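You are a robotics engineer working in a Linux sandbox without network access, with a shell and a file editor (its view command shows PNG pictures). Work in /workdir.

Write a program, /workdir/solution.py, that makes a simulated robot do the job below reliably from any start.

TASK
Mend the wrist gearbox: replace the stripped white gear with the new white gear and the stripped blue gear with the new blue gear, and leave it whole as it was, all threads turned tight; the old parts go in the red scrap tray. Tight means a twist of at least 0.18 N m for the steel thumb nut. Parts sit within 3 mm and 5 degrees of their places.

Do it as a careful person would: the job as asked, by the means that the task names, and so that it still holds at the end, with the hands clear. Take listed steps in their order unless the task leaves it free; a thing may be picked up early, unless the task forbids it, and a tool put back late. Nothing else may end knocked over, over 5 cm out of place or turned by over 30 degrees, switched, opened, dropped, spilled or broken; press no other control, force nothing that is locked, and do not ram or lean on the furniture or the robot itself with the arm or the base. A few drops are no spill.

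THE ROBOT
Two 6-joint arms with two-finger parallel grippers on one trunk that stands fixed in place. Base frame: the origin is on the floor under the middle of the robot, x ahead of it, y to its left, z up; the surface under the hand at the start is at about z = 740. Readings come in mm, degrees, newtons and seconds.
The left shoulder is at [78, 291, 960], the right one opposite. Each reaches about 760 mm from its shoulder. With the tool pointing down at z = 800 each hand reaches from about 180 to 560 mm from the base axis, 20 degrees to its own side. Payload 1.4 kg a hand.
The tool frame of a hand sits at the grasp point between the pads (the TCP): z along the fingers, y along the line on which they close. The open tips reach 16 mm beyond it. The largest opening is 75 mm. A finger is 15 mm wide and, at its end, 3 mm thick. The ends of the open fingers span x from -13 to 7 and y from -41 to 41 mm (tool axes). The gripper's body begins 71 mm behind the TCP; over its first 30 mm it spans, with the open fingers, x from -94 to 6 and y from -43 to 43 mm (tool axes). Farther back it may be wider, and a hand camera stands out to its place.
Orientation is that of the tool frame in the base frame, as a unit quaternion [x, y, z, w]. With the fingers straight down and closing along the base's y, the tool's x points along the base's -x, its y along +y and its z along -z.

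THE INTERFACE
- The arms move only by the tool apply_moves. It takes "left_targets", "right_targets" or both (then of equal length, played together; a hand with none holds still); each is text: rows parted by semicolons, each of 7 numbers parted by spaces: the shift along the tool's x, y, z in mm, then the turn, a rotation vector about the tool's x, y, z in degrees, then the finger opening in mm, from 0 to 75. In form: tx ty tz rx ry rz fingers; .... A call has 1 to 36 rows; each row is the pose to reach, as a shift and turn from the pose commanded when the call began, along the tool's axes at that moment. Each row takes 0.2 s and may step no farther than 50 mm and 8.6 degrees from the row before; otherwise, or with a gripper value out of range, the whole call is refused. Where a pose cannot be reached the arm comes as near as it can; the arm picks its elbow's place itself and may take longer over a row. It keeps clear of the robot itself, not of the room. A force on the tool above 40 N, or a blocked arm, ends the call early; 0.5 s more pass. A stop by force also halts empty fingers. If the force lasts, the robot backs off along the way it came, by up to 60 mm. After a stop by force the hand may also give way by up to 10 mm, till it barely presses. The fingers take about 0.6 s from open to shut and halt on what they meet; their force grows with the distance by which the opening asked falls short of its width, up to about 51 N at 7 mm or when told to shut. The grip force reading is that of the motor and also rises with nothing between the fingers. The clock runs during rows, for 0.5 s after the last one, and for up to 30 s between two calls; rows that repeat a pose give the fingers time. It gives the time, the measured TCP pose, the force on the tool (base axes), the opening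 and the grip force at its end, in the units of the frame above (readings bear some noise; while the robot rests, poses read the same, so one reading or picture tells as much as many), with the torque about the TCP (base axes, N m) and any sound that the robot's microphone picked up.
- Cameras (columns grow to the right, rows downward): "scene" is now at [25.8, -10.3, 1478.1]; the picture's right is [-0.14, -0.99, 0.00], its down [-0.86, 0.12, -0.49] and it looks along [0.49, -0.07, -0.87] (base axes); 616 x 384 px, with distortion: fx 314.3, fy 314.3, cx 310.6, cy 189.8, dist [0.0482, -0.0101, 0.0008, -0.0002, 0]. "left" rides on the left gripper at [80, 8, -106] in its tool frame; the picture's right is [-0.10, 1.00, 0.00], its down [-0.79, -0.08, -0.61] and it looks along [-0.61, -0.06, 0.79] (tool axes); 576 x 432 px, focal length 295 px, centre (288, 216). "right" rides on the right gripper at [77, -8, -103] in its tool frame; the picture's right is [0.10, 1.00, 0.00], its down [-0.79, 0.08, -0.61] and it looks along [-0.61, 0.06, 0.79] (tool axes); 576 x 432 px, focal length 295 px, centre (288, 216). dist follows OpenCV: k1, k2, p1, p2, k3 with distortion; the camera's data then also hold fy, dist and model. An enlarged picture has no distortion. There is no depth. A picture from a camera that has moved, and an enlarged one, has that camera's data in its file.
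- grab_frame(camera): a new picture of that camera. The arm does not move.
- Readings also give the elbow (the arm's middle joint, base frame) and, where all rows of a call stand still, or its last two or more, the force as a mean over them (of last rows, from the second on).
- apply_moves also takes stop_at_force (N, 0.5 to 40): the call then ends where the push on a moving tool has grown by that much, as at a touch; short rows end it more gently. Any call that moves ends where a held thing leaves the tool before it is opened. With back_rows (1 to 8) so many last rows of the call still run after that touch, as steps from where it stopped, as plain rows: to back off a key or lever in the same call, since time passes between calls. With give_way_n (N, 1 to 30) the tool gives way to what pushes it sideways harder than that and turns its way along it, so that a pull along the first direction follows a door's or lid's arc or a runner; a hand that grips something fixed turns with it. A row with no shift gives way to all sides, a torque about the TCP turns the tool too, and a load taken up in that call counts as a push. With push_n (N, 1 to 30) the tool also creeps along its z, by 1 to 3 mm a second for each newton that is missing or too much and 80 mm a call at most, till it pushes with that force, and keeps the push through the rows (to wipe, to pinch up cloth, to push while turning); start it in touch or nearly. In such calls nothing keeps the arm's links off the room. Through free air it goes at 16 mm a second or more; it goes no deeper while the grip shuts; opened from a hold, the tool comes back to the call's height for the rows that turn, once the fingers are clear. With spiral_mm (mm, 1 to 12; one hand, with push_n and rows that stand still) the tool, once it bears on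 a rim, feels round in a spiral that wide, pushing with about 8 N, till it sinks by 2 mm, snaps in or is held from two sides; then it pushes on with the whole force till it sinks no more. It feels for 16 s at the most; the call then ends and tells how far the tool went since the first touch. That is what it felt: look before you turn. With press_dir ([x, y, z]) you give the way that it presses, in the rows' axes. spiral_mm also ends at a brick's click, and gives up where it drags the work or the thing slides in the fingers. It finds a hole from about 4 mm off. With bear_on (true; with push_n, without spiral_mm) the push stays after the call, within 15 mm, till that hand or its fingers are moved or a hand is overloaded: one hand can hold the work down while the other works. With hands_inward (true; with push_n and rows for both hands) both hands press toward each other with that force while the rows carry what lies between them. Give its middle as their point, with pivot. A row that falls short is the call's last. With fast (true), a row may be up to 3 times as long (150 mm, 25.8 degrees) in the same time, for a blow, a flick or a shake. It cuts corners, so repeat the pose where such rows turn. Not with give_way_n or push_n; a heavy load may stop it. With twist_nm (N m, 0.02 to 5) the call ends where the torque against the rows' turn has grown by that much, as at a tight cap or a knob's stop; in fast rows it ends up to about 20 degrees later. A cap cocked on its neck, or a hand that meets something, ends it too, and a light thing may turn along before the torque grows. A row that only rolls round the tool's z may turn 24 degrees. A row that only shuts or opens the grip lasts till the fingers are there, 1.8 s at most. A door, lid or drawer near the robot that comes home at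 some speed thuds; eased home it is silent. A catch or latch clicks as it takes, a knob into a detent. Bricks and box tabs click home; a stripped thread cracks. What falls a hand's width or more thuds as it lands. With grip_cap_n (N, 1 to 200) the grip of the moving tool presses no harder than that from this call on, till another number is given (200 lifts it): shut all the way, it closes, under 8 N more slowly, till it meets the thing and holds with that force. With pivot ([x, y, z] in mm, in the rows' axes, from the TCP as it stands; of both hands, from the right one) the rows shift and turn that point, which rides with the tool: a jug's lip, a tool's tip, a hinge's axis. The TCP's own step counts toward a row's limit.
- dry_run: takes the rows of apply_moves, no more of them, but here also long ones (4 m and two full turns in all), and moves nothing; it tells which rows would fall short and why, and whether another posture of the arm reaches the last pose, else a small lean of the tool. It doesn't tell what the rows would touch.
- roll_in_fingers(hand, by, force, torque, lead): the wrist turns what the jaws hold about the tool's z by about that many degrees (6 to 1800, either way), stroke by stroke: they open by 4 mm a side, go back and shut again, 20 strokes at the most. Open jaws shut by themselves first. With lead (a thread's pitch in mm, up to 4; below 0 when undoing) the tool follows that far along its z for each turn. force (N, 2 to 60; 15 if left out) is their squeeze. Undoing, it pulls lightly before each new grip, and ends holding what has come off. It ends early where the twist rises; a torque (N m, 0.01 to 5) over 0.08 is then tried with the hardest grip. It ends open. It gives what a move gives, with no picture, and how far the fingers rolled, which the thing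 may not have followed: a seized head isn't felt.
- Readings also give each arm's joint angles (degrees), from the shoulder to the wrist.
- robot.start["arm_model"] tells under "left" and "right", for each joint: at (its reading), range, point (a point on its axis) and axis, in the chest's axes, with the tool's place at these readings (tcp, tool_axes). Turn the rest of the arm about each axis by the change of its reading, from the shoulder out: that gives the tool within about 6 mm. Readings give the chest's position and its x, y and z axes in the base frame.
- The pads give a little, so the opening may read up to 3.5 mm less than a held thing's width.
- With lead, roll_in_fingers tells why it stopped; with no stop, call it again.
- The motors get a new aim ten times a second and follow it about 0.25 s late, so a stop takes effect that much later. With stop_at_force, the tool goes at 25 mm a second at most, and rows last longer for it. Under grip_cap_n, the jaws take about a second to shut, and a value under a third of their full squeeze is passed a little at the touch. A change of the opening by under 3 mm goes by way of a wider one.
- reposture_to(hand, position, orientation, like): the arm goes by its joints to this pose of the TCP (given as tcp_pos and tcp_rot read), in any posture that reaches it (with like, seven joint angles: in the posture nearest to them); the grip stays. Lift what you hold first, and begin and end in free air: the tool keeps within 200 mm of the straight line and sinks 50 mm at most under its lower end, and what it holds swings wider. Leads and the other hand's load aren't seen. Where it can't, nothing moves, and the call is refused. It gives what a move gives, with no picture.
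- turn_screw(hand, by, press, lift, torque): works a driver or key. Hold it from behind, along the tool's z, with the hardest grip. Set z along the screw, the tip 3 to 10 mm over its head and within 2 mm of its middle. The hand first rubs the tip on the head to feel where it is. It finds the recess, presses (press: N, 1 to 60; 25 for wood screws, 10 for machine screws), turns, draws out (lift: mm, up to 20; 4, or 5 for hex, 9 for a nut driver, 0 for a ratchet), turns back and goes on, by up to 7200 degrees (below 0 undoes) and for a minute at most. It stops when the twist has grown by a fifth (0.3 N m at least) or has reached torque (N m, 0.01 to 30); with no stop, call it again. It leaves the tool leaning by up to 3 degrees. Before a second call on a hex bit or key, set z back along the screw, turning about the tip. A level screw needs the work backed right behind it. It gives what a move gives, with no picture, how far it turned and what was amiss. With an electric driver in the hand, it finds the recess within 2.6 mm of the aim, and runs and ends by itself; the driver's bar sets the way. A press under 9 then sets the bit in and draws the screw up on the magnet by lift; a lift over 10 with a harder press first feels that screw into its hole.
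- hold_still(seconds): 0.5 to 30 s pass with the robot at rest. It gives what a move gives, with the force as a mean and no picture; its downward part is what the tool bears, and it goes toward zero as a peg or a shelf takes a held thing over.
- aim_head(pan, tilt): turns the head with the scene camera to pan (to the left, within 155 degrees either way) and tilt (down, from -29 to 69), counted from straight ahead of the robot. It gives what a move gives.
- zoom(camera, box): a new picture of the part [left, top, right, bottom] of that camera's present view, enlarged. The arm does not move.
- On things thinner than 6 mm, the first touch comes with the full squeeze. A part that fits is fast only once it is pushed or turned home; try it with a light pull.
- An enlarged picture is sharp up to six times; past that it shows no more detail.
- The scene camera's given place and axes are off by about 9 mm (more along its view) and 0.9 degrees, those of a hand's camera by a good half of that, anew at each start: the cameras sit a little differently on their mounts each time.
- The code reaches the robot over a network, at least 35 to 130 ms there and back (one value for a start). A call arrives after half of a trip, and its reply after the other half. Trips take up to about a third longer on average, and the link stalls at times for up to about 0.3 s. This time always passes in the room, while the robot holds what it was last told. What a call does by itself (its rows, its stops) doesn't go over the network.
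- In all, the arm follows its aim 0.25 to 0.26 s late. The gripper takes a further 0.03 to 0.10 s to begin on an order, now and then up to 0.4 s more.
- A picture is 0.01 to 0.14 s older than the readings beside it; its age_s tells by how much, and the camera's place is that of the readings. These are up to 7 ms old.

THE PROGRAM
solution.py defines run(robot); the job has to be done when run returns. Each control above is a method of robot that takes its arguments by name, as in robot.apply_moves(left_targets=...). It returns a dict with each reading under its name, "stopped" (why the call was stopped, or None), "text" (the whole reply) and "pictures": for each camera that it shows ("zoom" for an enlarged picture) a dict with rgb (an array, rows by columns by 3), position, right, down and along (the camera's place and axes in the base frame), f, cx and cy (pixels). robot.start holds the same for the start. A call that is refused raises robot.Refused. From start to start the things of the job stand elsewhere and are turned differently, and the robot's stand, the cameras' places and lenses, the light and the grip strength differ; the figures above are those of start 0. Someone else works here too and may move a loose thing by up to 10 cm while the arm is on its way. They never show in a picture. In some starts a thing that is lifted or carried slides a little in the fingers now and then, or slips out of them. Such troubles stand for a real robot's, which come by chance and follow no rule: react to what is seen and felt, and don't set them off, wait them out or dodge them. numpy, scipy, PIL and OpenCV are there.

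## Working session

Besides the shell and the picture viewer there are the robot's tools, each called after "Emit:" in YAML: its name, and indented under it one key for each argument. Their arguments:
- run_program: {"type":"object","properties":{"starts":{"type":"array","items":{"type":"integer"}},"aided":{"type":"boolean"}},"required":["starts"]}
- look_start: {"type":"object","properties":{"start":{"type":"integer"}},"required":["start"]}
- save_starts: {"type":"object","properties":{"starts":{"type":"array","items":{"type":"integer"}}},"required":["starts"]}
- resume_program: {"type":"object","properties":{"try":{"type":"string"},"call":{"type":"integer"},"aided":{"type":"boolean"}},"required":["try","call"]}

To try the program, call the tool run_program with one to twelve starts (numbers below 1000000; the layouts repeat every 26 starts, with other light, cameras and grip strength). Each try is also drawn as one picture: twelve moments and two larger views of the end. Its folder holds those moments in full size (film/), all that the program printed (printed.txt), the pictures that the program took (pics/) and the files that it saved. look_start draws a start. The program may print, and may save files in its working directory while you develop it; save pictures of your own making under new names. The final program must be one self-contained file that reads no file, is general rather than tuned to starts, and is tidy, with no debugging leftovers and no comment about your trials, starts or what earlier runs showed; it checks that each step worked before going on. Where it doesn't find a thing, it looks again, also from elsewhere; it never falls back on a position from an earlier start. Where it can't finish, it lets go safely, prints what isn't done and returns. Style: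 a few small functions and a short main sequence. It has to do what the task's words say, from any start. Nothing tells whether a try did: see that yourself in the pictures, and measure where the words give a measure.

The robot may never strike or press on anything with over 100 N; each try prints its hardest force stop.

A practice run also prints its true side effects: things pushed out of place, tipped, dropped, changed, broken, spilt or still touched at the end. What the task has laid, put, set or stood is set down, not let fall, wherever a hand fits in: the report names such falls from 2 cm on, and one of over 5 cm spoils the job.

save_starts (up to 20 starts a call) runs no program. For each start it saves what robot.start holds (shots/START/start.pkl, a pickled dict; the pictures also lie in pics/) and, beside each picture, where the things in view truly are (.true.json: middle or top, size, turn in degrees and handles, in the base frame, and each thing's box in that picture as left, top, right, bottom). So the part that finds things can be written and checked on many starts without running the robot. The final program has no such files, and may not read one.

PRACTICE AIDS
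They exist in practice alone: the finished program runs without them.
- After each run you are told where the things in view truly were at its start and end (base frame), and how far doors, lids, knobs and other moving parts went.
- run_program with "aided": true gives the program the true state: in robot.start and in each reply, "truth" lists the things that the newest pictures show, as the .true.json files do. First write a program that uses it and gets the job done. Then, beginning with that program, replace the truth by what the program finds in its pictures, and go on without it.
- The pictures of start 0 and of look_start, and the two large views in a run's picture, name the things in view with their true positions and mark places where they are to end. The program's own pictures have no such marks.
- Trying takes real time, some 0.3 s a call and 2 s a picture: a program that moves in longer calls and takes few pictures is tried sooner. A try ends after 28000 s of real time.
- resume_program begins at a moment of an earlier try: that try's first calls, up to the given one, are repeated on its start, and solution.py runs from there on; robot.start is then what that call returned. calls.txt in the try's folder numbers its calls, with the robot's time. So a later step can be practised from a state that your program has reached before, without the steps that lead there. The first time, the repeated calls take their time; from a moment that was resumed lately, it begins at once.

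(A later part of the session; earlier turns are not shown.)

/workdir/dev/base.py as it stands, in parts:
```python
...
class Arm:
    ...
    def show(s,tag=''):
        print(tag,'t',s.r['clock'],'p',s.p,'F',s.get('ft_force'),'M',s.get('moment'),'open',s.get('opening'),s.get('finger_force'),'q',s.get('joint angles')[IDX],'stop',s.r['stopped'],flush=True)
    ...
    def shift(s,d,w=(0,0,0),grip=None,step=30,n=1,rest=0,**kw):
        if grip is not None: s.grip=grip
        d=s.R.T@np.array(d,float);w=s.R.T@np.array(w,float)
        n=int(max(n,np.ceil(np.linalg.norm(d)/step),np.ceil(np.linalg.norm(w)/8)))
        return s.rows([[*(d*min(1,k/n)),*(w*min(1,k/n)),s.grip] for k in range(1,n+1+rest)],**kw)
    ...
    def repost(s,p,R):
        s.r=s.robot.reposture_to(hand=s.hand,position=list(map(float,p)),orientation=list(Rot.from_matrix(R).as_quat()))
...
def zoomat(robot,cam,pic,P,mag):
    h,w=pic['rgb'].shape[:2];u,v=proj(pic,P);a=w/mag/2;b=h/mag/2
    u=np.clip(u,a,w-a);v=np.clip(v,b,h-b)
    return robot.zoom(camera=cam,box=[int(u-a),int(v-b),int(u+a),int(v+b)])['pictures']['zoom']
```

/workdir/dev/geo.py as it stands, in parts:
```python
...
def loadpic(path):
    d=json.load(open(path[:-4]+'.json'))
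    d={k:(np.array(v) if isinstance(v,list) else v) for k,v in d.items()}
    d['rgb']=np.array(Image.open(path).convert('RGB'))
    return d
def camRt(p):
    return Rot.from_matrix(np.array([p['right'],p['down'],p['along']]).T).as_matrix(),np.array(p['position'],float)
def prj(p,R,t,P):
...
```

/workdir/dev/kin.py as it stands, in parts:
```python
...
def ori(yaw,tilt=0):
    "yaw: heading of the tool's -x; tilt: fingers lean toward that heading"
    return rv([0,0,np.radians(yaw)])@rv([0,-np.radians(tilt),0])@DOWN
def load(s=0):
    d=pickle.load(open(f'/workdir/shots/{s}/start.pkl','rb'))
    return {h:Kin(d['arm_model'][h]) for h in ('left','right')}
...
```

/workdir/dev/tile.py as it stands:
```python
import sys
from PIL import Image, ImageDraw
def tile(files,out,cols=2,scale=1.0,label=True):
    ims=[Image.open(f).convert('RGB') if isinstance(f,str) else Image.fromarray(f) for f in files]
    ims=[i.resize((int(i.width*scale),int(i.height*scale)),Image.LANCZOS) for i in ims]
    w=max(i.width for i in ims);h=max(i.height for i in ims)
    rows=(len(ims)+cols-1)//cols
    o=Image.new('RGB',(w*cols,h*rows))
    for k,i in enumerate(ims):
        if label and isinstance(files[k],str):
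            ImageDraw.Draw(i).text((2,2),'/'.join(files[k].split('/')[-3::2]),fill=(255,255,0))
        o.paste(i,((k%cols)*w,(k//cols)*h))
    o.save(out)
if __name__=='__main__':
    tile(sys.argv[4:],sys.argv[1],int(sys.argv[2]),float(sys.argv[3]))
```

```bash
cd /workdir; cut -c1-130 runs/007_start0/printed.txt | head -22; cat > dev/vis.py <<'E'
import numpy as np, cv2
from scipy.spatial.transform import Rotation as Rot
UP=np.array([0,0,1.])
def unit(v): return v/np.linalg.norm(v,axis=-1,keepdims=True)
def pose(p=(0,0,0),R=np.eye(3)):
    T=np.eye(4);T[:3,:3]=R;T[:3,3]=p;return T
def turn(deg): return Rot.from_rotvec(deg,degrees=True).as_matrix()
def apply(T,P): return np.asarray(P,float)@T[:3,:3].T+T[:3,3]
inv=np.linalg.inv
def campose(p): return pose(p['position'],Rot.from_matrix(np.array([p['right'],p['down'],p['along']]).T).as_matrix())

class View:
    def __init__(s,pic):
        s.rgb=pic['rgb'];s.f=pic['f'];s.c=np.array([pic['cx'],pic['cy']])-0.5
        s.size=np.array(s.rgb.shape[1::-1])
        s.img=cv2.GaussianBlur(np.log(s.rgb.astype(np.float32)+25),(0,0),0.8)
    def project(s,P): return P[...,:2]/np.maximum(P[...,2:],1)*s.f+s.c
    def sample(s,uv):
        uv=uv.astype(np.float32)
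        return cv2.remap(s.img,uv[...,0],uv[...,1],cv2.INTER_LINEAR,borderMode=cv2.BORDER_REPLICATE)

def line(a,b,step=2.,tag=0):
    a,b=np.array(a,float),np.array(b,float);n=max(2,int(np.linalg.norm(b-a)/step))
    t=(np.arange(n)[:,None]+.5)/n
    return np.c_[a+t*(b-a),np.tile(unit(b-a),(n,1))]
def ring(c,r,step=2.):
    n=max(10,int(2*np.pi*r/step));a=np.arange(n)*2*np.pi/n
    return np.c_[np.c_[np.cos(a),np.sin(a),0*a]*r+c,-np.sin(a),np.cos(a),0*a]
def flanks(eye,x,y,r,z0,z1,r1=None,step=2.):
    d=np.r_[eye[:2]-[x,y],0];L=np.linalg.norm(d);d/=L;s=np.cross(UP,d)
    r1=r if r1 is None else r1
    k=np.clip((r+(r1-r)*(eye[2]-z0)/(z1-z0))/L,-1,1)
    return np.vstack([line([x,y,z0]+r*n,[x,y,z1]+r1*n,step) for n in (k*d+np.sqrt(1-k*k)*s,k*d-np.sqrt(1-k*k)*s)])
def hidden(P,eye,cyls=(),boxes=(),eps=.25):
    d=eye-P;d=np.where(np.abs(d)<1e-6,1e-6,d);h=np.zeros(len(P),bool)
    for x,y,r,z0,z1 in cyls:
        t=np.sort((np.array([z0+eps,z1-eps])-P[:,2:])/d[:,2:],1).clip(0,1)
        o=P[:,:2]-[x,y];k=np.clip(-(o*d[:,:2]).sum(1)/(d[:,:2]**2).sum(1),t[:,0],t[:,1])
        h|=(t[:,1]>t[:,0])&(np.linalg.norm(o+k[:,None]*d[:,:2],axis=1)<r-eps)
    for lo,hi in boxes:
        a=(np.array(lo)+eps-P)/d;b=(np.array(hi)-eps-P)/d
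        h|=np.minimum(a,b).max(1).clip(0)<np.maximum(a,b).min(1).clip(max=1)
    return h
def box_edges(lo,hi,step=2.):
    E=[]
    for ax in range(3):
        o=[i for i in range(3) if i!=ax]
        for u in (lo,hi):
            for v in (lo,hi):
                a=np.array(lo,float);a[o[0]]=u[o[0]];a[o[1]]=v[o[1]];b=a.copy();b[ax]=hi[ax];E.append(line(a,b,step))
    return np.vstack(E)

def candidates(view,T,E,reach):
    P=apply(T,E[:,:3]);uv=view.project(P)
    t=unit(view.project(P+0.05*E[:,3:6]@T[:3,:3].T)-uv+1e-12);n=t[:,::-1]*[1,-1]
    ok=(P[:,2]>20)&(uv>3).all(1)&(uv<view.size-4).all(1)
    idx=np.flatnonzero(ok)
    uv,t,n=uv[ok],t[ok],n[ok]
    if not len(uv): return idx,uv,n,np.zeros((0,1)),np.zeros((0,1))
    k=np.arange(-reach-2,reach+3)
    prof=sum(view.sample(uv[:,None]+k[:,None]*n[:,None]+a*t[:,None]) for a in (-2,-1,0,1,2))/5
    g=np.linalg.norm(prof[:,2:]-prof[:,:-2],axis=2)
    a,b,c=g[:,:-2],g[:,1:-1],g[:,2:]
    peak=(b>a)&(b>=c)
    off=k[2:-2]+np.where(peak,0.5*(a-c)/np.minimum(a-2*b+c,-1e-9),0)
    return idx,uv,n,off,peak*b**2/(b**2+0.06**2)

def fit(views,model,T0,srot,spos,start=8,centre=(0,0,0),final=0.7):
    """T: object -> camera. prior: rotation about the camera (deg), shift (mm)"""
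    T=T0.copy();x=np.zeros(6)
    W=np.diag(1/np.r_[np.ones(3)*np.radians(srot),np.ones(3)*spos]**2)
    piv=np.array(centre,float)
    sig=start
    while True:
        E=model(inv(T)[:3,3])
        C=[(v,*candidates(v,T,E,int(2.5*sig*max(1,v.f/views[0].f*.6))+2)) for v in views]
        for it in range(4):
            H=W.copy();g=-W@x;hits=[];res=[]
            for v,idx,uv,n,off,s in C:
                if not len(idx): continue
                sg=max(final,sig*v.f/views[0].f*(1 if v is views[0] else .6))
                P=apply(T,E[idx,:3]);d=off-((v.project(P)-uv)*n).sum(1)[:,None]
                w=s*np.exp(-.5*(d/sg)**2);j=w.argmax(1);i=np.arange(len(j));d=d[i,j];w=w[i,j]
                N=np.c_[n,-(n*P[:,:2]).sum(1)/P[:,2]]*(v.f/P[:,2:])
                J=np.c_[np.cross(P-piv,N),N]
                ww=w/(sg*sg*4)
                H+=J.T@(J*ww[:,None]);g+=J.T@(ww*d);hits.append(w);res.append((v,idx,d,w))
            dx=np.linalg.solve(H,g);x+=dx
            T=pose(piv+dx[3:])@pose(R=Rot.from_rotvec(dx[:3]).as_matrix())@pose(-piv)@T
        if sig<=final: break
        sig=max(final,sig*.6)
    return T,(np.concatenate(hits).mean() if hits else 0),dict(res=res,E=E,cov=inv(H))

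def edge_maps(view,shrink):
    im=cv2.GaussianBlur(view.img,(0,0),.4*shrink)
    gx,gy=cv2.Sobel(im,-1,1,0)/4,cv2.Sobel(im,-1,0,1)/4
    xx,xy,yy=[(a*b).sum(2) for a,b in((gx,gx),(gx,gy),(gy,gy))]
    m=xx+yy;k=1/(m+0.06**2)
    out=[]
    for a in np.arange(12)*np.pi/12:
        c=((xx-yy)*np.cos(2*a)+2*xy*np.sin(2*a)).clip(0)
        e=(c/(m+1e-9))**4*m*k
        e=cv2.resize(e.astype(np.float32),None,fx=1/shrink,fy=1/shrink,interpolation=cv2.INTER_AREA)
        out.append(cv2.GaussianBlur(e,(0,0),.8)-cv2.blur(e,(13,13))*.7)
    return np.array(out)
def search(view,model,T0,reach=40,rolls=(-4,-2,0,2,4),scales=(.94,1,1.06),shrink=2,keep=4):
    r=reach//shrink;M=np.pad(edge_maps(view,shrink),((0,0),(r,r),(r,r)))
    win=np.lib.stride_tricks.sliding_window_view(M,(2*r+1,2*r+1),(1,2))
    E=model(inv(T0)[:3,3]);c=apply(T0,E[:,:3]).mean(0);out=[]
    for a in rolls:
        for s in scales:
            T=pose(c*(1/s-1))@pose(R=turn(unit(c)*a))@T0
            P=apply(T,E[:,:3]);uv=view.project(P);t=view.project(P+.05*E[:,3:6]@T[:3,:3].T)-uv
            ok=(uv>0).all(1)&(uv<view.size-2*shrink).all(1)
            b=np.round(np.arctan2(-t[ok,0],t[ok,1])/np.pi*12).astype(int)%12
            ij=np.round((uv[ok]+.5)/shrink-.5).astype(int)
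            S=win[b,ij[:,1],ij[:,0]].sum(0)
            v,u=np.unravel_index(S.argmax(),S.shape)
            to=unit(c/c[2]+np.r_[(np.array([u,v])-r)*shrink/view.f,0])
            out.append((S.max(),pose(R=Rot.from_rotvec(np.cross(unit(c),to)).as_matrix())@T))
    out.sort(key=lambda o:-o[0])
    return [o[1] for o in out[:keep]]
def draw(view,T,E,scale=2,info=None,gamma=.7):
    im=cv2.resize((255*(view.rgb/255.)**gamma).astype(np.uint8),None,fx=scale,fy=scale,interpolation=cv2.INTER_CUBIC)
    uv=(view.project(apply(T,E[:,:3]))+.5)*scale-.5
    w=np.ones(len(E))
    if info:
        for v,idx,d,ww in info['res']:
            if v is view: w[idx]=ww
    for (u,v),k in zip(uv,w):
        if abs(u)<1e4 and abs(v)<1e4: cv2.circle(im,(int(u*16),int(v*16)),14,(int(255*(1-k)),int(255*k),0),-1,cv2.LINE_AA,4)
    return im
E
cat > dev/fit1.py <<'E'
import sys;sys.path.insert(0,'/workdir/dev')
from vis import *
from geo import loadpic
from tile import tile
import pickle,time
np.set_printoptions(precision=2,suppress=True,linewidth=200)
BAR=((-15,-102,80),(15,102,88));CASE=((-30,-102,0),(30,102,40))
def model(eye):
    E=[box_edges(*BAR,3)]
    cyl=[]
    for y in(-88,88):
        E+=[ring((0,y,103),13),ring((0,y,91),13),flanks(eye,0,y,13,91,103),ring((0,y,103),3),flanks(eye,0,y,7,40,80)]
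        cyl+=[(0,y,13,91,103),(0,y,7,40,80)]
    for y in(-31.5,0,31.5): E+=[ring((0,y,88),3.5)]
    L=[(-30.2,10,6),(-30.2,-70,6),(-30.2,-70,26),(-30.2,10,26)]
    E+=[line(L[i-1],L[i]) for i in range(4)]
    E=np.vstack(E)
    return E[~hidden(E[:,:3],eye,cyl,[BAR,CASE])]
G=pose([490,50,740])
def solve(pics):
    vs=[View(p) for p in pics];C=campose(pics[0]);T0=inv(C)@G
    c=[fit(vs,model,T,3,8,3) for T in search(vs[0],model,T0)]
    T,s,info=max(c,key=lambda c:c[1])
    Ct=G@inv(T)
    return vs,T,s,info,C,Ct
if __name__=='__main__':
    ims=[]
    for a in (6,10,15,19,24,28):
        t=time.time()
        vs,T,s,info,C,Ct=solve([loadpic(f'runs/006_start0/pics/{a:03d}_left.png'),loadpic(f'runs/006_start0/pics/{a+1:03d}_zoom.png')])
        print(a,round(s,2),'dpos',Ct[:3,3]-C[:3,3],'drot',Rot.from_matrix(Ct[:3,:3]@C[:3,:3].T).as_rotvec(degrees=True),time.time()-t)
        ims.append(draw(vs[1],T,info['E'],1.5,info))
    tile(ims[:4],'dev/t.png',2)
    for tag,r,pic in pickle.load(open('runs/007_start0/log.pkl','rb')):
        vs,T,s,info,C,Ct=solve([pic])
        tool=pose(r['left_tcp_pos'],Rot.from_quat(r['left_tcp_rot']).as_matrix())
        tt=Ct@inv(C)@tool
        print(f'{tag:10s}',round(s,2),tool[:3,3],tt[:3,3],tt[:3,3]-tool[:3,3],Rot.from_matrix(Ct[:3,:3]@C[:3,:3].T).as_rotvec(degrees=True))
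E
python3 dev/fit1.py
```

```text
to t 4.0 p [477.8  51.3 870.7] F [-3.6  2.2  0.1] M [ 0.01 -0.01 -0.02] open 75.1 0.1 q [ 32.7  39.5  76.8  42.5 103.2  30.3] stop
still t 5.2 p [477.7  51.3 870.8] F [-2.2  2.1  0. ] M [-0.04  0.    0.  ] open 75.1 0.1 q [ 32.7  39.5  76.8  42.5 103.2  30.3] s
still t 6.5 p [477.7  51.2 870.8] F [-1.5  2.1  0.3] M [0.01 0.03 0.03] open 75.1 0.0 q [ 32.7  39.5  76.8  42.5 103.2  30.3] stop
still t 7.7 p [477.8  51.2 870.8] F [-1.4  1.4 -0.4] M [-0.01 -0.01  0.03] open 75.1 0.1 q [ 32.7  39.5  76.8  42.5 103.2  30.3] s
zero t 8.7 p [477.8  51.2 870.8] F [-1.9  1.5  0.6] M [-0.01  0.02  0.01] open 75.1 0.1 q [ 32.7  39.5  76.7  42.5 103.2  30.3] st
zero t 9.7 p [477.8  51.2 870.8] F [-2.4  1.6  0.2] M [-0.01 -0.02  0.  ] open 75.1 0.0 q [ 32.7  39.5  76.7  42.5 103.2  30.3] st
zero t 10.6 p [477.8  51.2 870.8] F [-2.5  1.4  0.5] M [ 0.02  0.01 -0.02] open 75.1 0.1 q [ 32.7  39.5  76.7  42.5 103.2  30.3] s
still t 11.8 p [477.8  51.2 870.8] F [-1.7  1.3 -0.4] M [ 0.01 -0.03  0.02] open 75.1 0.1 q [ 32.7  39.5  76.7  42.5 103.2  30.3] 
zero rest t 13.5 p [477.8  51.1 870.8] F [-2.4  1.1  0.8] M [ 0.01  0.02 -0.03] open 75.1 0.0 q [ 32.7  39.5  76.7  42.5 103.2  30
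zero rest t 15.2 p [477.8  51.1 870.7] F [-1.2  0.5  1.2] M [-0.01  0.02 -0.03] open 75.1 0.2 q [ 32.7  39.5  76.7  42.5 103.2  30
ax0 1 t 16.6 p [480.6  50.1 870.4] F [-2.7  1.4 -0.7] M [-0.02 -0.01  0.02] open 75.1 0.1 q [ 32.6  40.1  75.9  42.6 103.2  30.3] 
ax0 1 t 17.9 p [482.4  49.4 870.7] F [-3.6  2.6 -0.7] M [-0.02  0.    0.02] open 75.1 0.1 q [ 32.6  40.4  75.4  42.7 103.2  30.2] 
ax0 1 t 19.3 p [483.   49.2 870.9] F [-2.2  2.4 -0.1] M [-0.02 -0.02  0.04] open 75.1 0.1 q [ 32.6  40.5  75.1  42.9 103.2  30.2] 
ax0 1 t 20.6 p [483.3  49.6 870.7] F [-2.4  1.9 -0.3] M [0.01 0.   0.  ] open 75.1 0.1 q [ 32.5  40.5  75.   42.9 103.2  30.2] sto
ax0 -1 t 22.0 p [483.3  49.6 870.7] F [-4.   1.4 -0.1] M [-0.02 -0.02  0.04] open 75.1 0.0 q [ 32.5  40.5  75.   42.9 103.2  30.2]
ax0 -1 t 23.3 p [482.5  49.7 870.4] F [-1.1  0.2  0.2] M [-0.03 -0.02  0.01] open 75.1 0.1 q [ 32.6  40.5  75.2  42.9 103.2  30.2]
ax0 -1 t 24.7 p [480.3  49.8 869.3] F [ 3.1 -1.3 -0.2] M [-0.01 -0.01 -0.02] open 75.1 0.1 q [ 32.7  40.3  75.7  42.9 103.2  30.2]
ax0 -1 t 26.0 p [480.   49.8 869.4] F [ 2.  -1.5 -0.1] M [0.   0.03 0.  ] open 75.1 0.1 q [ 32.7  40.3  75.8  42.9 103.2  30.2] st
ax1 1 t 27.4 p [479.9  49.8 869.4] F [ 2.5 -1.4 -0.2] M [0.   0.04 0.02] open 75.1 0.1 q [ 32.7  40.3  75.8  42.9 103.2  30.2] sto
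ax1 1 t 28.7 p [479.3  50.9 869.6] F [ 2.4 -2.1  0. ] M [ 0.    0.05 -0.05] open 75.1 0.1 q [ 32.7  40.1  76.1  42.8 103.2  30.2] 
ax1 1 t 30.2 p [479.3  52.4 869.5] F [ 2.2 -0.9  0.2] M [-0.01  0.    0.02] open 75.1 0.0 q [ 32.5  39.9  76.4  42.6 103.2  30.1] 
ax1 1 t 31.5 p [478.8  54.  868.7] F [ 2.7 -2.   0. ] M [-0.03  0.01 -0.01] open 75.1 0.1 q [ 32.4  39.6  77.   42.2 103.2  30.1] 
6 0.56 dpos [ 2.7   3.97 -5.97] drot [-1.59  2.18  0.17] 0.3773636817932129
10 0.5 dpos [  0.97  -1.53 -13.95] drot [-0.42 -0.67  1.48] 0.33515477180480957
15 0.6 dpos [ 0.81  2.21 -5.33] drot [-1.97  1.43 -0.04] 0.29763293266296387
19 0.62 dpos [ 3.1   3.58 -6.78] drot [-0.95  2.07 -0.15] 0.29062342643737793
24 0.62 dpos [-1.71  3.89 -9.43] drot [-1.48  1.47 -0.15] 0.32558417320251465
28 0.49 dpos [ 4.82  5.05 -6.16] drot [-1.49  1.23  0.7 ] 0.3214855194091797
to         0.47 [477.8  51.3 870.7] [477.78  53.3  859.56] [ -0.02   2.   -11.14] [-1.06 -1.74  0.88]
still      0.48 [477.7  51.3 870.8] [477.89  53.28 859.49] [  0.19   1.98 -11.31] [-1.05 -1.73  0.86]
still      0.48 [477.7  51.2 870.8] [478.    53.04 859.46] [  0.3    1.84 -11.34] [-0.89 -1.6   1.09]
still      0.48 [477.8  51.2 870.8] [478.39  52.89 859.31] [  0.59   1.69 -11.49] [-0.73 -1.46  1.27]
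zero       0.48 [477.8  51.2 870.8] [478.01  53.05 859.47] [  0.21   1.85 -11.33] [-0.89 -1.66  1.07]
zero       0.56 [477.8  51.2 870.8] [475.64  55.8  862.88] [-2.16  4.6  -7.92] [-1.29  0.87  0.37]
zero       0.57 [477.8  51.2 870.8] [475.58  55.76 862.9 ] [-2.22  4.56 -7.9 ] [-1.27  0.86  0.39]
still      0.56 [477.8  51.2 870.8] [475.62  55.68 862.96] [-2.18  4.48 -7.84] [-1.26  0.88  0.4 ]
zero rest  0.57 [477.8  51.1 870.8] [475.61  55.69 862.96] [-2.19  4.59 -7.84] [-1.26  0.88  0.39]
zero rest  0.56 [477.8  51.1 870.7] [475.62  55.41 862.81] [-2.18  4.31 -7.89] [-1.21  0.88  0.41]
ax0 1      0.61 [480.6  50.1 870.4] [481.    52.05 860.7 ] [ 0.4   1.95 -9.7 ] [-1.59  1.75 -0.11]
ax0 1      0.58 [482.4  49.4 870.7] [480.68  52.5  862.25] [-1.72  3.1  -8.45] [-1.66  1.11 -0.18]
ax0 1      0.59 [483.   49.2 870.9] [481.65  52.29 862.45] [-1.35  3.09 -8.45] [-1.69  1.1  -0.24]
ax0 1      0.63 [483.3  49.6 870.7] [483.53  50.68 861.14] [ 0.23  1.08 -9.56] [-1.64  1.77 -0.25]
ax0 -1     0.62 [483.3  49.6 870.7] [483.61  50.72 861.13] [ 0.31  1.12 -9.57] [-1.65  1.78 -0.28]
ax0 -1     0.57 [482.5  49.7 870.4] [481.22  52.73 861.13] [-1.28  3.03 -9.27] [-1.84  1.25 -0.39]
ax0 -1     0.6 [480.3  49.8 869.3] [481.01  52.2  858.88] [  0.71   2.4  -10.42] [-1.55  1.84 -0.03]
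ax0 -1     0.6 [480.   49.8 869.4] [480.89  52.51 859.  ] [  0.89   2.71 -10.4 ] [-1.59  1.84 -0.08]
ax1 1      0.59 [479.9  49.8 869.4] [480.84  52.44 858.98] [  0.94   2.64 -10.42] [-1.56  1.9  -0.11]
ax1 1      0.58 [479.3  50.9 869.6] [477.82  54.5  860.6 ] [-1.48  3.6  -9.  ] [-1.54  1.18 -0.02]
ax1 1      0.57 [479.3  52.4 869.5] [477.17  55.32 860.69] [-2.13  2.92 -8.81] [-1.66  1.1  -0.29]
ax1 1      0.57 [478.8  54.  868.7] [476.22  56.55 859.74] [-2.58  2.55 -8.96] [-1.57  1.09 -0.3 ]
ax1 -1     0.6 [480.2  52.9 870.4] [479.87  53.56 860.57] [-0.33  0.66 -9.83] [-1.63  1.79 -0.32]
ax1 -1     0.58 [480.2  51.7 870.8] [478.51  55.31 862.49] [-1.69  3.61 -8.31] [-1.52  1.08 -0.05]
ax1 -1     0.48 [480.   50.5 871.2] [480.47  52.04 860.23] [  0.47   1.54 -10.97] [-0.9  -1.34  1.05]
ax1 -1     0.51 [480.1  50.3 870.7] [481.09  51.69 859.46] [  0.99   1.39 -11.24] [-0.56 -1.1   1.45]
ax2 1      0.58 [480.2  48.8 872.5] [479.09  53.3  864.35] [-1.11  4.5  -8.15] [-1.59  1.03  0.01]
ax2 1      0.49 [480.7  48.4 873.1] [481.07  50.74 862.03] [  0.37   2.34 -11.07] [-1.12 -1.52  0.79]
ax2 1      0.56 [480.6  48.9 873.1] [478.75  53.63 864.81] [-1.85  4.73 -8.29] [-1.29  0.85  0.3 ]
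ax2 1      0.62 [481.   49.6 873.7] [481.48  51.55 863.65] [  0.48   1.95 -10.05] [-1.59  1.78 -0.13]
ax2 -1     0.62 [481.   49.6 873.7] [481.55  51.52 863.66] [  0.55   1.92 -10.04] [-1.58  1.79 -0.12]
ax2 -1     0.62 [480.1  49.4 872.5] [480.93  51.98 862.48] [  0.83   2.58 -10.02] [-1.6   1.77 -0.06]
ax2 -1     0.62 [479.8  49.4 872. ] [480.74  52.03 862.02] [ 0.94  2.63 -9.98] [-1.59  1.79 -0.03]
ax2 -1     0.62 [480.4  50.1 870.5] [480.69  51.78 860.85] [ 0.29  1.68 -9.65] [-1.6   1.8  -0.14]
down saf   0.51 [480.3  49.7 868.7] [481.68  50.67 857.3 ] [  1.38   0.97 -11.4 ] [-0.47 -1.03  1.51]
down saf   0.55 [479.7  49.6 866.7] [477.82  53.98 858.76] [-1.88  4.38 -7.94] [-1.24  0.91  0.33]
down saf   0.6 [480.2  49.4 864.9] [480.95  51.65 855.2 ] [ 0.75  2.25 -9.7 ] [-1.6   1.85 -0.09]
down saf   0.59 [479.7  49.7 862.9] [480.47  52.21 853.19] [ 0.77  2.51 -9.71] [-1.59  1.84 -0.08]
```

View /workdir/dev/t.png

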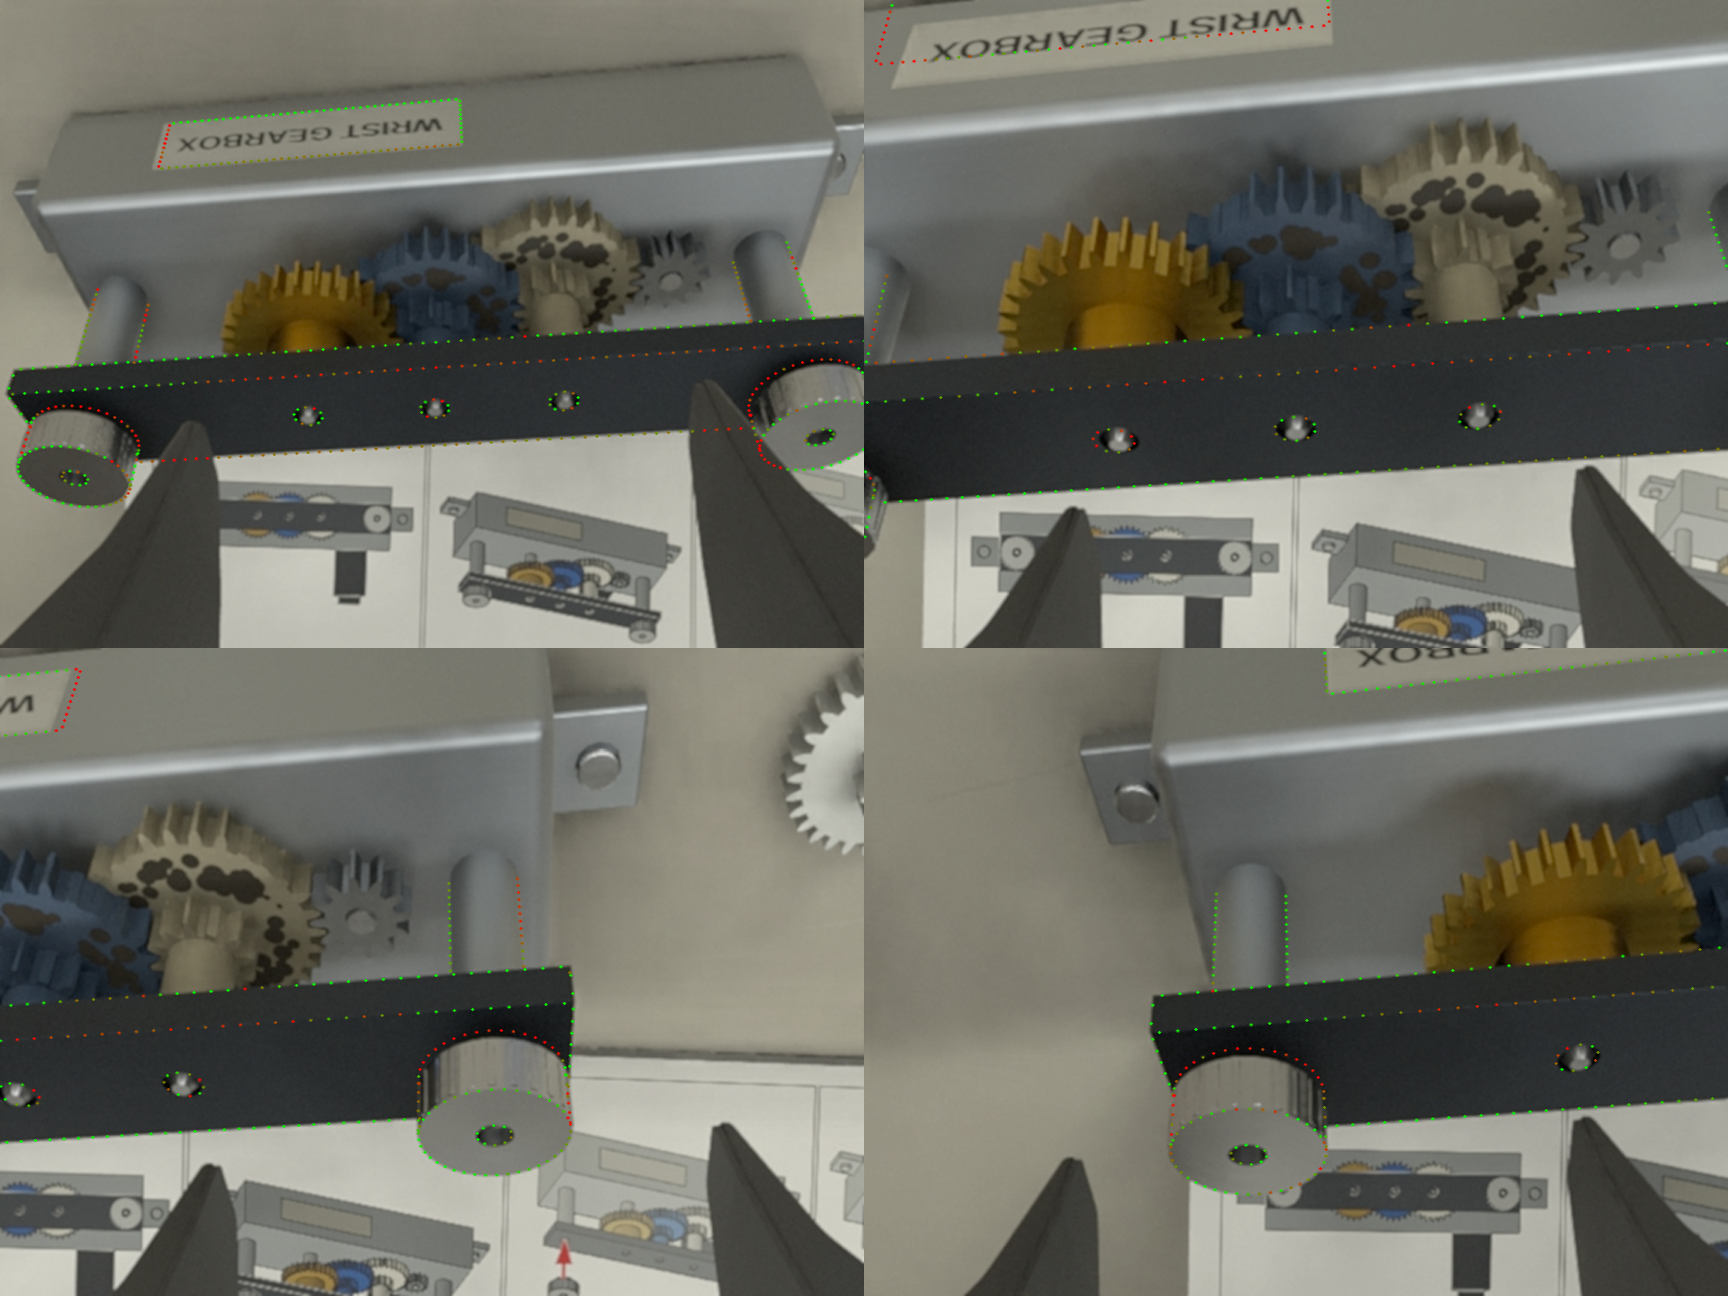

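```bash
cd /workdir; cat > solution.py <<'E'
import sys,os,time
sys.path.insert(0,'/workdir/dev')
from base import *
def run(robot):
    L=Arm(robot,'left');Rr=Arm(robot,'right')
    log=[]
    def rec(tag,A,pic): log.append((tag,{k:v for k,v in A.r.items() if k!='pictures'},pic))
    for A,sg in((L,1),(Rr,-1)):
        A.repost([300,330*sg,900],ori(0,0))
    for A,sg in((L,1),(Rr,-1)):
        A.to([400,330*sg,900],ori(0,-15))
        for g in (75,50,26,12,0):
            A.shift([0,0,0],grip=g,rest=3);A.show()
            pic=robot.grab_frame(camera=A.hand)['pictures'][A.hand];rec((A.hand,g,'wide'),A,pic)
            z=robot.zoom(camera=A.hand,box=[192,160,384,304])['pictures']['zoom'];rec((A.hand,g,'zoom'),A,z)
    robot.aim_head(pan=0,tilt=58)
    sc=robot.grab_frame(camera='scene')['pictures']['scene']
    P=np.array([340,30,960.])
    for sy in (1,-1):
        y=sc['position']-P;y/=np.linalg.norm(y);y*=sy
        z=np.array([0.5,-1,0.]);z-=y*(z@y);z/=np.linalg.norm(z)
        R=np.c_[np.cross(y,z),y,z]
        try:
            L.repost(P,R);L.show()
        except Exception as e: print(e);continue
        sc=robot.grab_frame(camera='scene')['pictures']['scene']
        rec(('side',sy),L,zoomat(robot,'scene',sc,L.p-25*z-25*R[:,0],6))
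        break
    pickle.dump(log,open('log.pkl','wb'))
E
```

```text
(no output)
```

Emit:
run_program:
  starts: [0,2,7]
  aided: true

```text
start 0: the program ran to its end; ended at 25 s after 38 calls; force stops 0; side effects: none; picture: runs/008_start0/film.png
truly, at the start (base frame, mm): white gear middle [495.0, 230.0, 759.0], turned -79.0 degrees; blue gear middle [401.0, 212.0, 755.0], turned -150.0 degrees; brass gear middle [490.0, 18.0, 809.0], turned -90.0 degrees; bearing bar middle [490.0, 50.0, 824.0], turned -90.0 degrees; steel thumb nut middle [490.0, 138.0, 835.0], turned -90.0 degrees; steel thumb nut middle [490.0, -38.0, 835.0], turned -90.0 degrees; stripped white gear middle [490.0, 82.0, 800.0], turned -90.0 degrees; stripped blue gear middle [490.0, 50.0, 804.0], turned -90.0 degrees; red scrap tray top [490.0, -240.0, 744.0], turned -90.0 degrees; red scrap tray middle [490.0, -240.0, 754.0], turned -90.0 degrees; leaflet middle [683.0, 128.0, 873.0], turned -99.0 degrees
truly, at the end (base frame, mm): white gear middle [495.0, 230.0, 759.0], turned -79.0 degrees; blue gear middle [401.0, 212.0, 755.0], turned -150.0 degrees; brass gear middle [490.0, 18.0, 809.0], turned -90.0 degrees; bearing bar middle [490.0, 50.0, 824.0], turned -90.0 degrees; steel thumb nut middle [490.0, 138.0, 835.0], turned -90.0 degrees; steel thumb nut middle [490.0, -38.0, 835.0], turned -90.0 degrees; stripped white gear middle [490.0, 82.0, 800.0], turned -90.0 degrees; stripped blue gear middle [490.0, 50.0, 804.0], turned -90.0 degrees; red scrap tray top [490.0, -240.0, 744.0], turned -90.0 degrees; red scrap tray middle [490.0, -240.0, 754.0], turned -90.0 degrees; leaflet middle [683.0, 128.0, 873.0], turned -99.0 degrees; insulating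 tape middle [810.0, -420.0, 749.0], turned -90.0 degrees
 t 5.4 p [400.8 328.4 899.8] F [-2.2  0.6  0. ] M [0.   0.01 0.02] open 75.1 0.0 q [-4.  42.  69.9 83.1 90.6 -4.2] stop None
 t 7.2 p [400.8 328.4 899.9] F [-0.6 -0.4  0.6] M [-0.02  0.    0.07] open 50.0 0.0 q [-4.  42.  69.9 83.1 90.6 -4.2] stop None
 t 9.1 p [400.8 328.5 899.5] F [0.  0.3 0.3] M [ 0.02 -0.01 -0.01] open 25.9 0.0 q [-4.  42.  70.  83.  90.6 -4.2] stop None
 t 10.9 p [400.8 328.5 899.5] F [-0.3 -0.6  0. ] M [-0.01  0.03 -0.01] open 12.1 0.0 q [-4.  42.  70.  83.  90.6 -4.2] stop None
 t 12.8 p [400.8 328.5 899.5] F [ 0.3  0.1 -0.5] M [-0.01  0.    0.02] open 0.0 39.8 q [-4.  42.  70.  83.  90.6 -4.2] stop None
 t 15.8 p [ 396.6 -329.6  901. ] F [-2.6  0.  -0.7] M [-0.02 -0.01  0.02] open 75.1 0.1 q [-4.2 41.  71.4 82.7 90.5 -4.3] stop None
 t 17.7 p [ 397.8 -328.7  900.4] F [-2.2  0.  -0.5] M [ 0.02  0.01 -0.01] open 50.0 0.1 q [-3.9 41.2 71.1 82.7 90.8 -4. ] stop None
 t 19.6 p [ 397.8 -328.8  900.5] F [ 0.1  0.4 -0.3] M [0.02 0.   0.02] open 25.9 0.1 q [-4.  41.2 71.1 82.7 90.8 -4. ] stop None
 t 21.4 p [ 397.8 -329.   900.5] F [-1.2 -0.1 -0.1] M [ 0.    0.02 -0.02] open 12.1 0.0 q [-4.  41.2 71.1 82.7 90.8 -4. ] stop None
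 t 23.1 p [ 397.8 -329.1  900.5] F [ 0.6 -0.3 -0.2] M [-0.01  0.02  0.02] open 0.0 39.0 q [-4.  41.2 71.1 82.7 90.8 -4. ] stop None
it found no way there; nothing moved
it found no way there; nothing moved

start 2: the program ran to its end; ended at 24 s after 38 calls; force stops 0; side effects: none; picture: runs/008_start2/film.png
truly, at the start (base frame, mm): white gear middle [370.0, -44.0, 759.0], turned -78.0 degrees; blue gear middle [467.0, 181.0, 755.0], turned 163.0 degrees; brass gear middle [490.0, -82.0, 809.0], turned -90.0 degrees; bearing bar middle [490.0, -50.0, 824.0], turned -90.0 degrees; steel thumb nut middle [490.0, 38.0, 835.0], turned -90.0 degrees; steel thumb nut middle [490.0, -138.0, 835.0], turned -90.0 degrees; stripped white gear middle [490.0, -19.0, 800.0], turned -90.0 degrees; stripped blue gear middle [490.0, -50.0, 804.0], turned -90.0 degrees; red scrap tray top [490.0, -340.0, 744.0], turned -90.0 degrees; red scrap tray middle [490.0, -340.0, 754.0], turned -90.0 degrees
truly, at the end (base frame, mm): white gear middle [370.0, -44.0, 759.0], turned -78.0 degrees; blue gear middle [467.0, 181.0, 755.0], turned 163.0 degrees; brass gear middle [490.0, -82.0, 809.0], turned -90.0 degrees; bearing bar middle [490.0, -50.0, 824.0], turned -90.0 degrees; steel thumb nut middle [490.0, 38.0, 835.0], turned -90.0 degrees; steel thumb nut middle [490.0, -138.0, 835.0], turned -90.0 degrees; stripped white gear middle [490.0, -19.0, 800.0], turned -90.0 degrees; stripped blue gear middle [490.0, -50.0, 804.0], turned -90.0 degrees; red scrap tray top [490.0, -340.0, 744.0], turned -90.0 degrees; red scrap tray middle [490.0, -340.0, 754.0], turned -90.0 degrees; leaflet middle [746.0, -118.0, 873.0], turned -83.0 degrees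; parts bin middle [790.0, 450.0, 802.0], turned -87.0 degrees
 t 5.0 p [399.3 333.3 899.8] F [-3.   0.4 -0.2] M [-0.05 -0.02  0.  ] open 74.9 0.0 q [-4.4 41.4 70.8 82.5 91.2 -4.5] stop None
 t 6.8 p [398.8 333.6 900. ] F [-0.4 -0.2 -0.3] M [-0.01  0.   -0.04] open 50.0 0.0 q [-4.5 41.6 70.5 82.8 91.2 -4.3] stop None
 t 8.5 p [398.8 333.6 899.5] F [-1.1  0.4 -0.7] M [-0.01  0.03 -0.02] open 25.9 0.1 q [-4.5 41.6 70.6 82.7 91.2 -4.3] stop None
 t 10.3 p [398.7 333.6 899.5] F [ 0.5  0.1 -0.6] M [0.   0.05 0.03] open 11.9 0.0 q [-4.5 41.6 70.6 82.7 91.2 -4.3] stop None
 t 12.0 p [398.7 333.6 899.5] F [1.1 0.9 0.4] M [-0.02  0.    0.05] open 0.0 40.1 q [-4.5 41.6 70.6 82.7 91.2 -4.3] stop None
 t 15.0 p [ 400.8 -329.5  900.4] F [-3.  -0.1  0.6] M [ 0.01 -0.01  0.02] open 74.9 0.0 q [-4.  41.7 70.1 82.9 90.8 -4.2] stop None
 t 16.9 p [ 400.9 -329.   900.6] F [ 0.  -0.7 -0.6] M [0.01 0.03 0.03] open 50.0 0.1 q [-3.9 41.7 70.1 82.9 90.8 -4.1] stop None
 t 18.6 p [ 401.1 -329.2  900.8] F [-3.3 -0.3 -0.9] M [ 0.   -0.01  0.  ] open 25.9 0.1 q [-4.  42.2 69.4 83.4 90.8 -4.1] stop None
 t 20.4 p [ 400.8 -329.   900.5] F [ 0.  -0.2  0.8] M [0.01 0.   0.04] open 11.9 0.0 q [-4.  42.1 69.6 83.3 90.8 -4.1] stop None
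 t 22.1 p [ 400.8 -329.2  900.5] F [ 0.  -0.4  0. ] M [0.01 0.04 0.04] open 0.0 39.7 q [-4.  42.1 69.6 83.3 90.8 -4.1] stop None
it found no way there; nothing moved
it found no way there; nothing moved

start 7: the program ran to its end; ended at 22 s after 38 calls; force stops 0; side effects: none; picture: runs/008_start7/film.png
truly, at the start (base frame, mm): white gear middle [461.0, 103.0, 759.0], turned 62.0 degrees; blue gear middle [462.0, 319.0, 755.0], turned 37.0 degrees; brass gear middle [490.0, -132.0, 809.0], turned -90.0 degrees; bearing bar middle [490.0, -100.0, 824.0], turned -90.0 degrees; steel thumb nut middle [490.0, -12.0, 835.0], turned -90.0 degrees; steel thumb nut middle [490.0, -188.0, 835.0], turned -90.0 degrees; stripped white gear middle [490.0, -69.0, 800.0], turned -90.0 degrees; stripped blue gear middle [490.0, -100.0, 804.0], turned -90.0 degrees; red scrap tray top [490.0, -390.0, 744.0], turned -90.0 degrees; red scrap tray middle [490.0, -390.0, 754.0], turned -90.0 degrees
truly, at the end (base frame, mm): white gear middle [461.0, 103.0, 759.0], turned 62.0 degrees; blue gear middle [462.0, 319.0, 755.0], turned 37.0 degrees; brass gear middle [490.0, -132.0, 809.0], turned -90.0 degrees; bearing bar middle [490.0, -100.0, 824.0], turned -90.0 degrees; steel thumb nut middle [490.0, -12.0, 835.0], turned -90.0 degrees; steel thumb nut middle [490.0, -188.0, 835.0], turned -90.0 degrees; stripped white gear middle [490.0, -69.0, 800.0], turned -90.0 degrees; stripped blue gear middle [490.0, -100.0, 804.0], turned -90.0 degrees; red scrap tray top [490.0, -390.0, 744.0], turned -90.0 degrees; red scrap tray middle [490.0, -390.0, 754.0], turned -90.0 degrees; leaflet middle [756.0, -174.0, 873.0], turned -95.0 degrees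; parts bin middle [790.0, 400.0, 802.0], turned -87.0 degrees
 t 4.8 p [398.8 329.7 898.3] F [-0.9 -0.6  0. ] M [-0.01 -0.01  0.01] open 74.9 0.0 q [-4.1 41.9 70.5 82.8 90.8 -3.9] stop None
 t 6.5 p [398.8 329.7 898.2] F [ 0.1 -0.3  0.7] M [0.   0.02 0.  ] open 49.9 0.0 q [-4.1 41.9 70.5 82.8 90.8 -3.9] stop None
 t 8.1 p [398.8 329.8 898.2] F [-0.2 -0.6 -0.6] M [ 0.01 -0.01 -0.03] open 26.1 0.0 q [-4.1 41.9 70.5 82.8 90.8 -3.9] stop None
 t 9.8 p [398.8 329.9 898.6] F [ 0.4 -0.3  0.1] M [-0.02  0.03  0.  ] open 12.1 0.0 q [-4.1 41.9 70.5 82.9 90.8 -3.9] stop None
 t 11.4 p [398.8 330.  898.5] F [ 0.7 -0.5 -0.1] M [-0.02  0.01  0.  ] open 0.0 39.4 q [-4.1 41.9 70.5 82.9 90.8 -3.9] stop None
 t 14.2 p [ 400.5 -328.9  899.9] F [-1.6  0.2 -0.1] M [-0.01 -0.03  0.02] open 74.9 0.1 q [-4.  42.  69.9 83.2 90.8 -4. ] stop None
 t 15.9 p [ 400.5 -328.8  899.6] F [-1.9  0.3 -0.9] M [0.03 0.   0.03] open 49.9 0.0 q [-4.  42.  70.  83.1 90.7 -4. ] stop None
 t 17.5 p [ 400.5 -328.8  899.6] F [-0.6  0.2  0.1] M [-0.02  0.04  0.  ] open 26.1 0.0 q [-4.  42.  70.  83.1 90.7 -4. ] stop None
 t 19.2 p [ 400.5 -328.8  899.6] F [-0.2 -1.   0.5] M [-0.04 -0.01  0.  ] open 12.1 0.0 q [-4.  42.  70.  83.1 90.7 -4. ] stop None
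 t 20.6 p [ 400.5 -328.8  899.6] F [-0.9 -0.4 -0.2] M [-0.05 -0.04  0.03] open 0.0 39.7 q [-4.  42.  70.  83.1 90.7 -4. ] stop None
it found no way there; nothing moved
it found no way there; nothing moved
```

```bash
cd /workdir; python3 - <<'E'
import sys;sys.path.insert(0,'dev')
import pickle,numpy as np
from tile import tile
ims=[]
for s in (0,2,7):
    log=pickle.load(open(f'runs/008_start{s}/log.pkl','rb'))
    for tag,r,p in log:
        if tag in (('left',50,'zoom'),('right',50,'zoom'),('left',12,'zoom')): ims.append((255*(p['rgb']/255)**0.6).astype(np.uint8))
tile(ims,'dev/t.png',3,0.9)
E
```

```text
(no output)
```

View /workdir/dev/t.png

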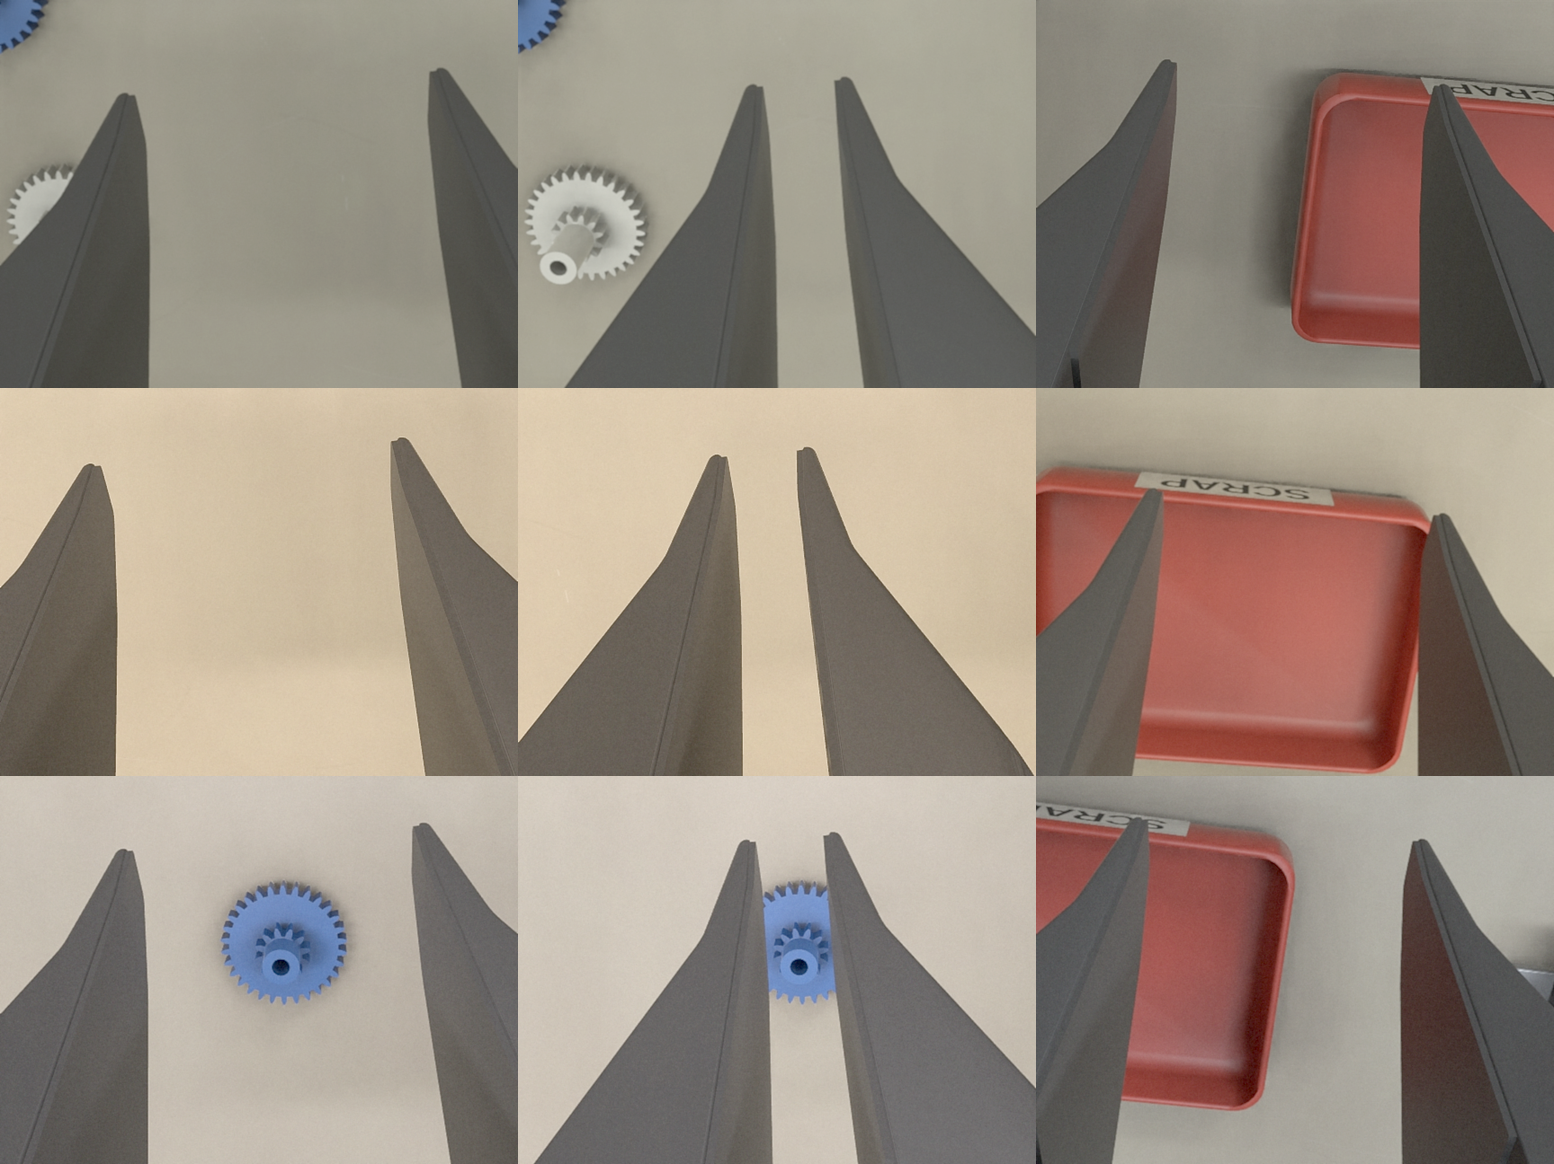

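```bash
cd /workdir; cat > dev/fingfit.py <<'E'
import sys;sys.path.insert(0,'/workdir/dev')
from vis import *
from tile import tile
import pickle
from scipy.optimize import least_squares
np.set_printoptions(precision=2,suppress=True,linewidth=200)
D=[]
for s in (0,2,7):
    for tag,r,p in pickle.load(open(f'runs/008_start{s}/log.pkl','rb')):
        h=tag[0]
        tool=pose(r[h+'_tcp_pos'],Rot.from_quat(r[h+'_tcp_rot']).as_matrix())
        D.append(dict(s=s,h=h,g=r[h+'_opening'],kind=tag[2],v=View(p),M=inv(tool)@campose(p),G=tag[1]))
for h in('left','right'):
    Ms=[d['M'] for d in D if d['h']==h]
    print(h,np.mean([m[:3,3] for m in Ms],0),np.std([m[:3,3] for m in Ms],0),Rot.from_matrix([m[:3,:3] for m in Ms]).mean().as_rotvec(degrees=True))
a=[d for d in D if d['s']==0 and d['h']=='left' and d['kind']=='zoom' and d['G']==50][0]
b=[d for d in D if d['s']==0 and d['h']=='left' and d['kind']=='zoom' and d['G']==12][0]
obs=dict(corner=[(135,96),(430,72),(245,87),(317,80)],top=[(125,93),(441,68),(235,85),(327,77)],ik=[(146,150),(428,124),(252,140),(321,135)],ok=[(66,197),None,(190,190),(381,183)])
def res(x):
    o=[];T=inv(a['M']@pose(x[-3:]))
    for k,(n,U) in enumerate(obs.items()):
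        P=x[3*k:3*k+3]
        for (d,sg),u in zip([(a,-1),(a,1),(b,-1),(b,1)],U):
            if u: o+=list(d['v'].project(apply(T,[P[0],sg*(P[1]+d['g']/2),P[2]]))-np.array(u)/.9)
    return np.r_[o,x[-3:]/5]
r=least_squares(res,np.r_[[0,0,10]*4,0,0,0]);print(r.x.reshape(-1,3),np.abs(r.fun).max())
E
python3 dev/fingfit.py
```

```text
left [  79.16    7.52 -105.29] [0.18 0.52 0.15] [-28.43 -31.3   91.82]
right [  78.69   -7.73 -104.71] [0.91 0.15 1.24] [-30.57 -27.63  81.13]
[[  5.12   0.09   8.52]
 [  5.66   1.79   8.59]
 [ -5.72   0.08   7.79]
 [  3.18   7.98 -15.61]
 [ -3.95   0.32   0.24]] 6.6978892137285015
```

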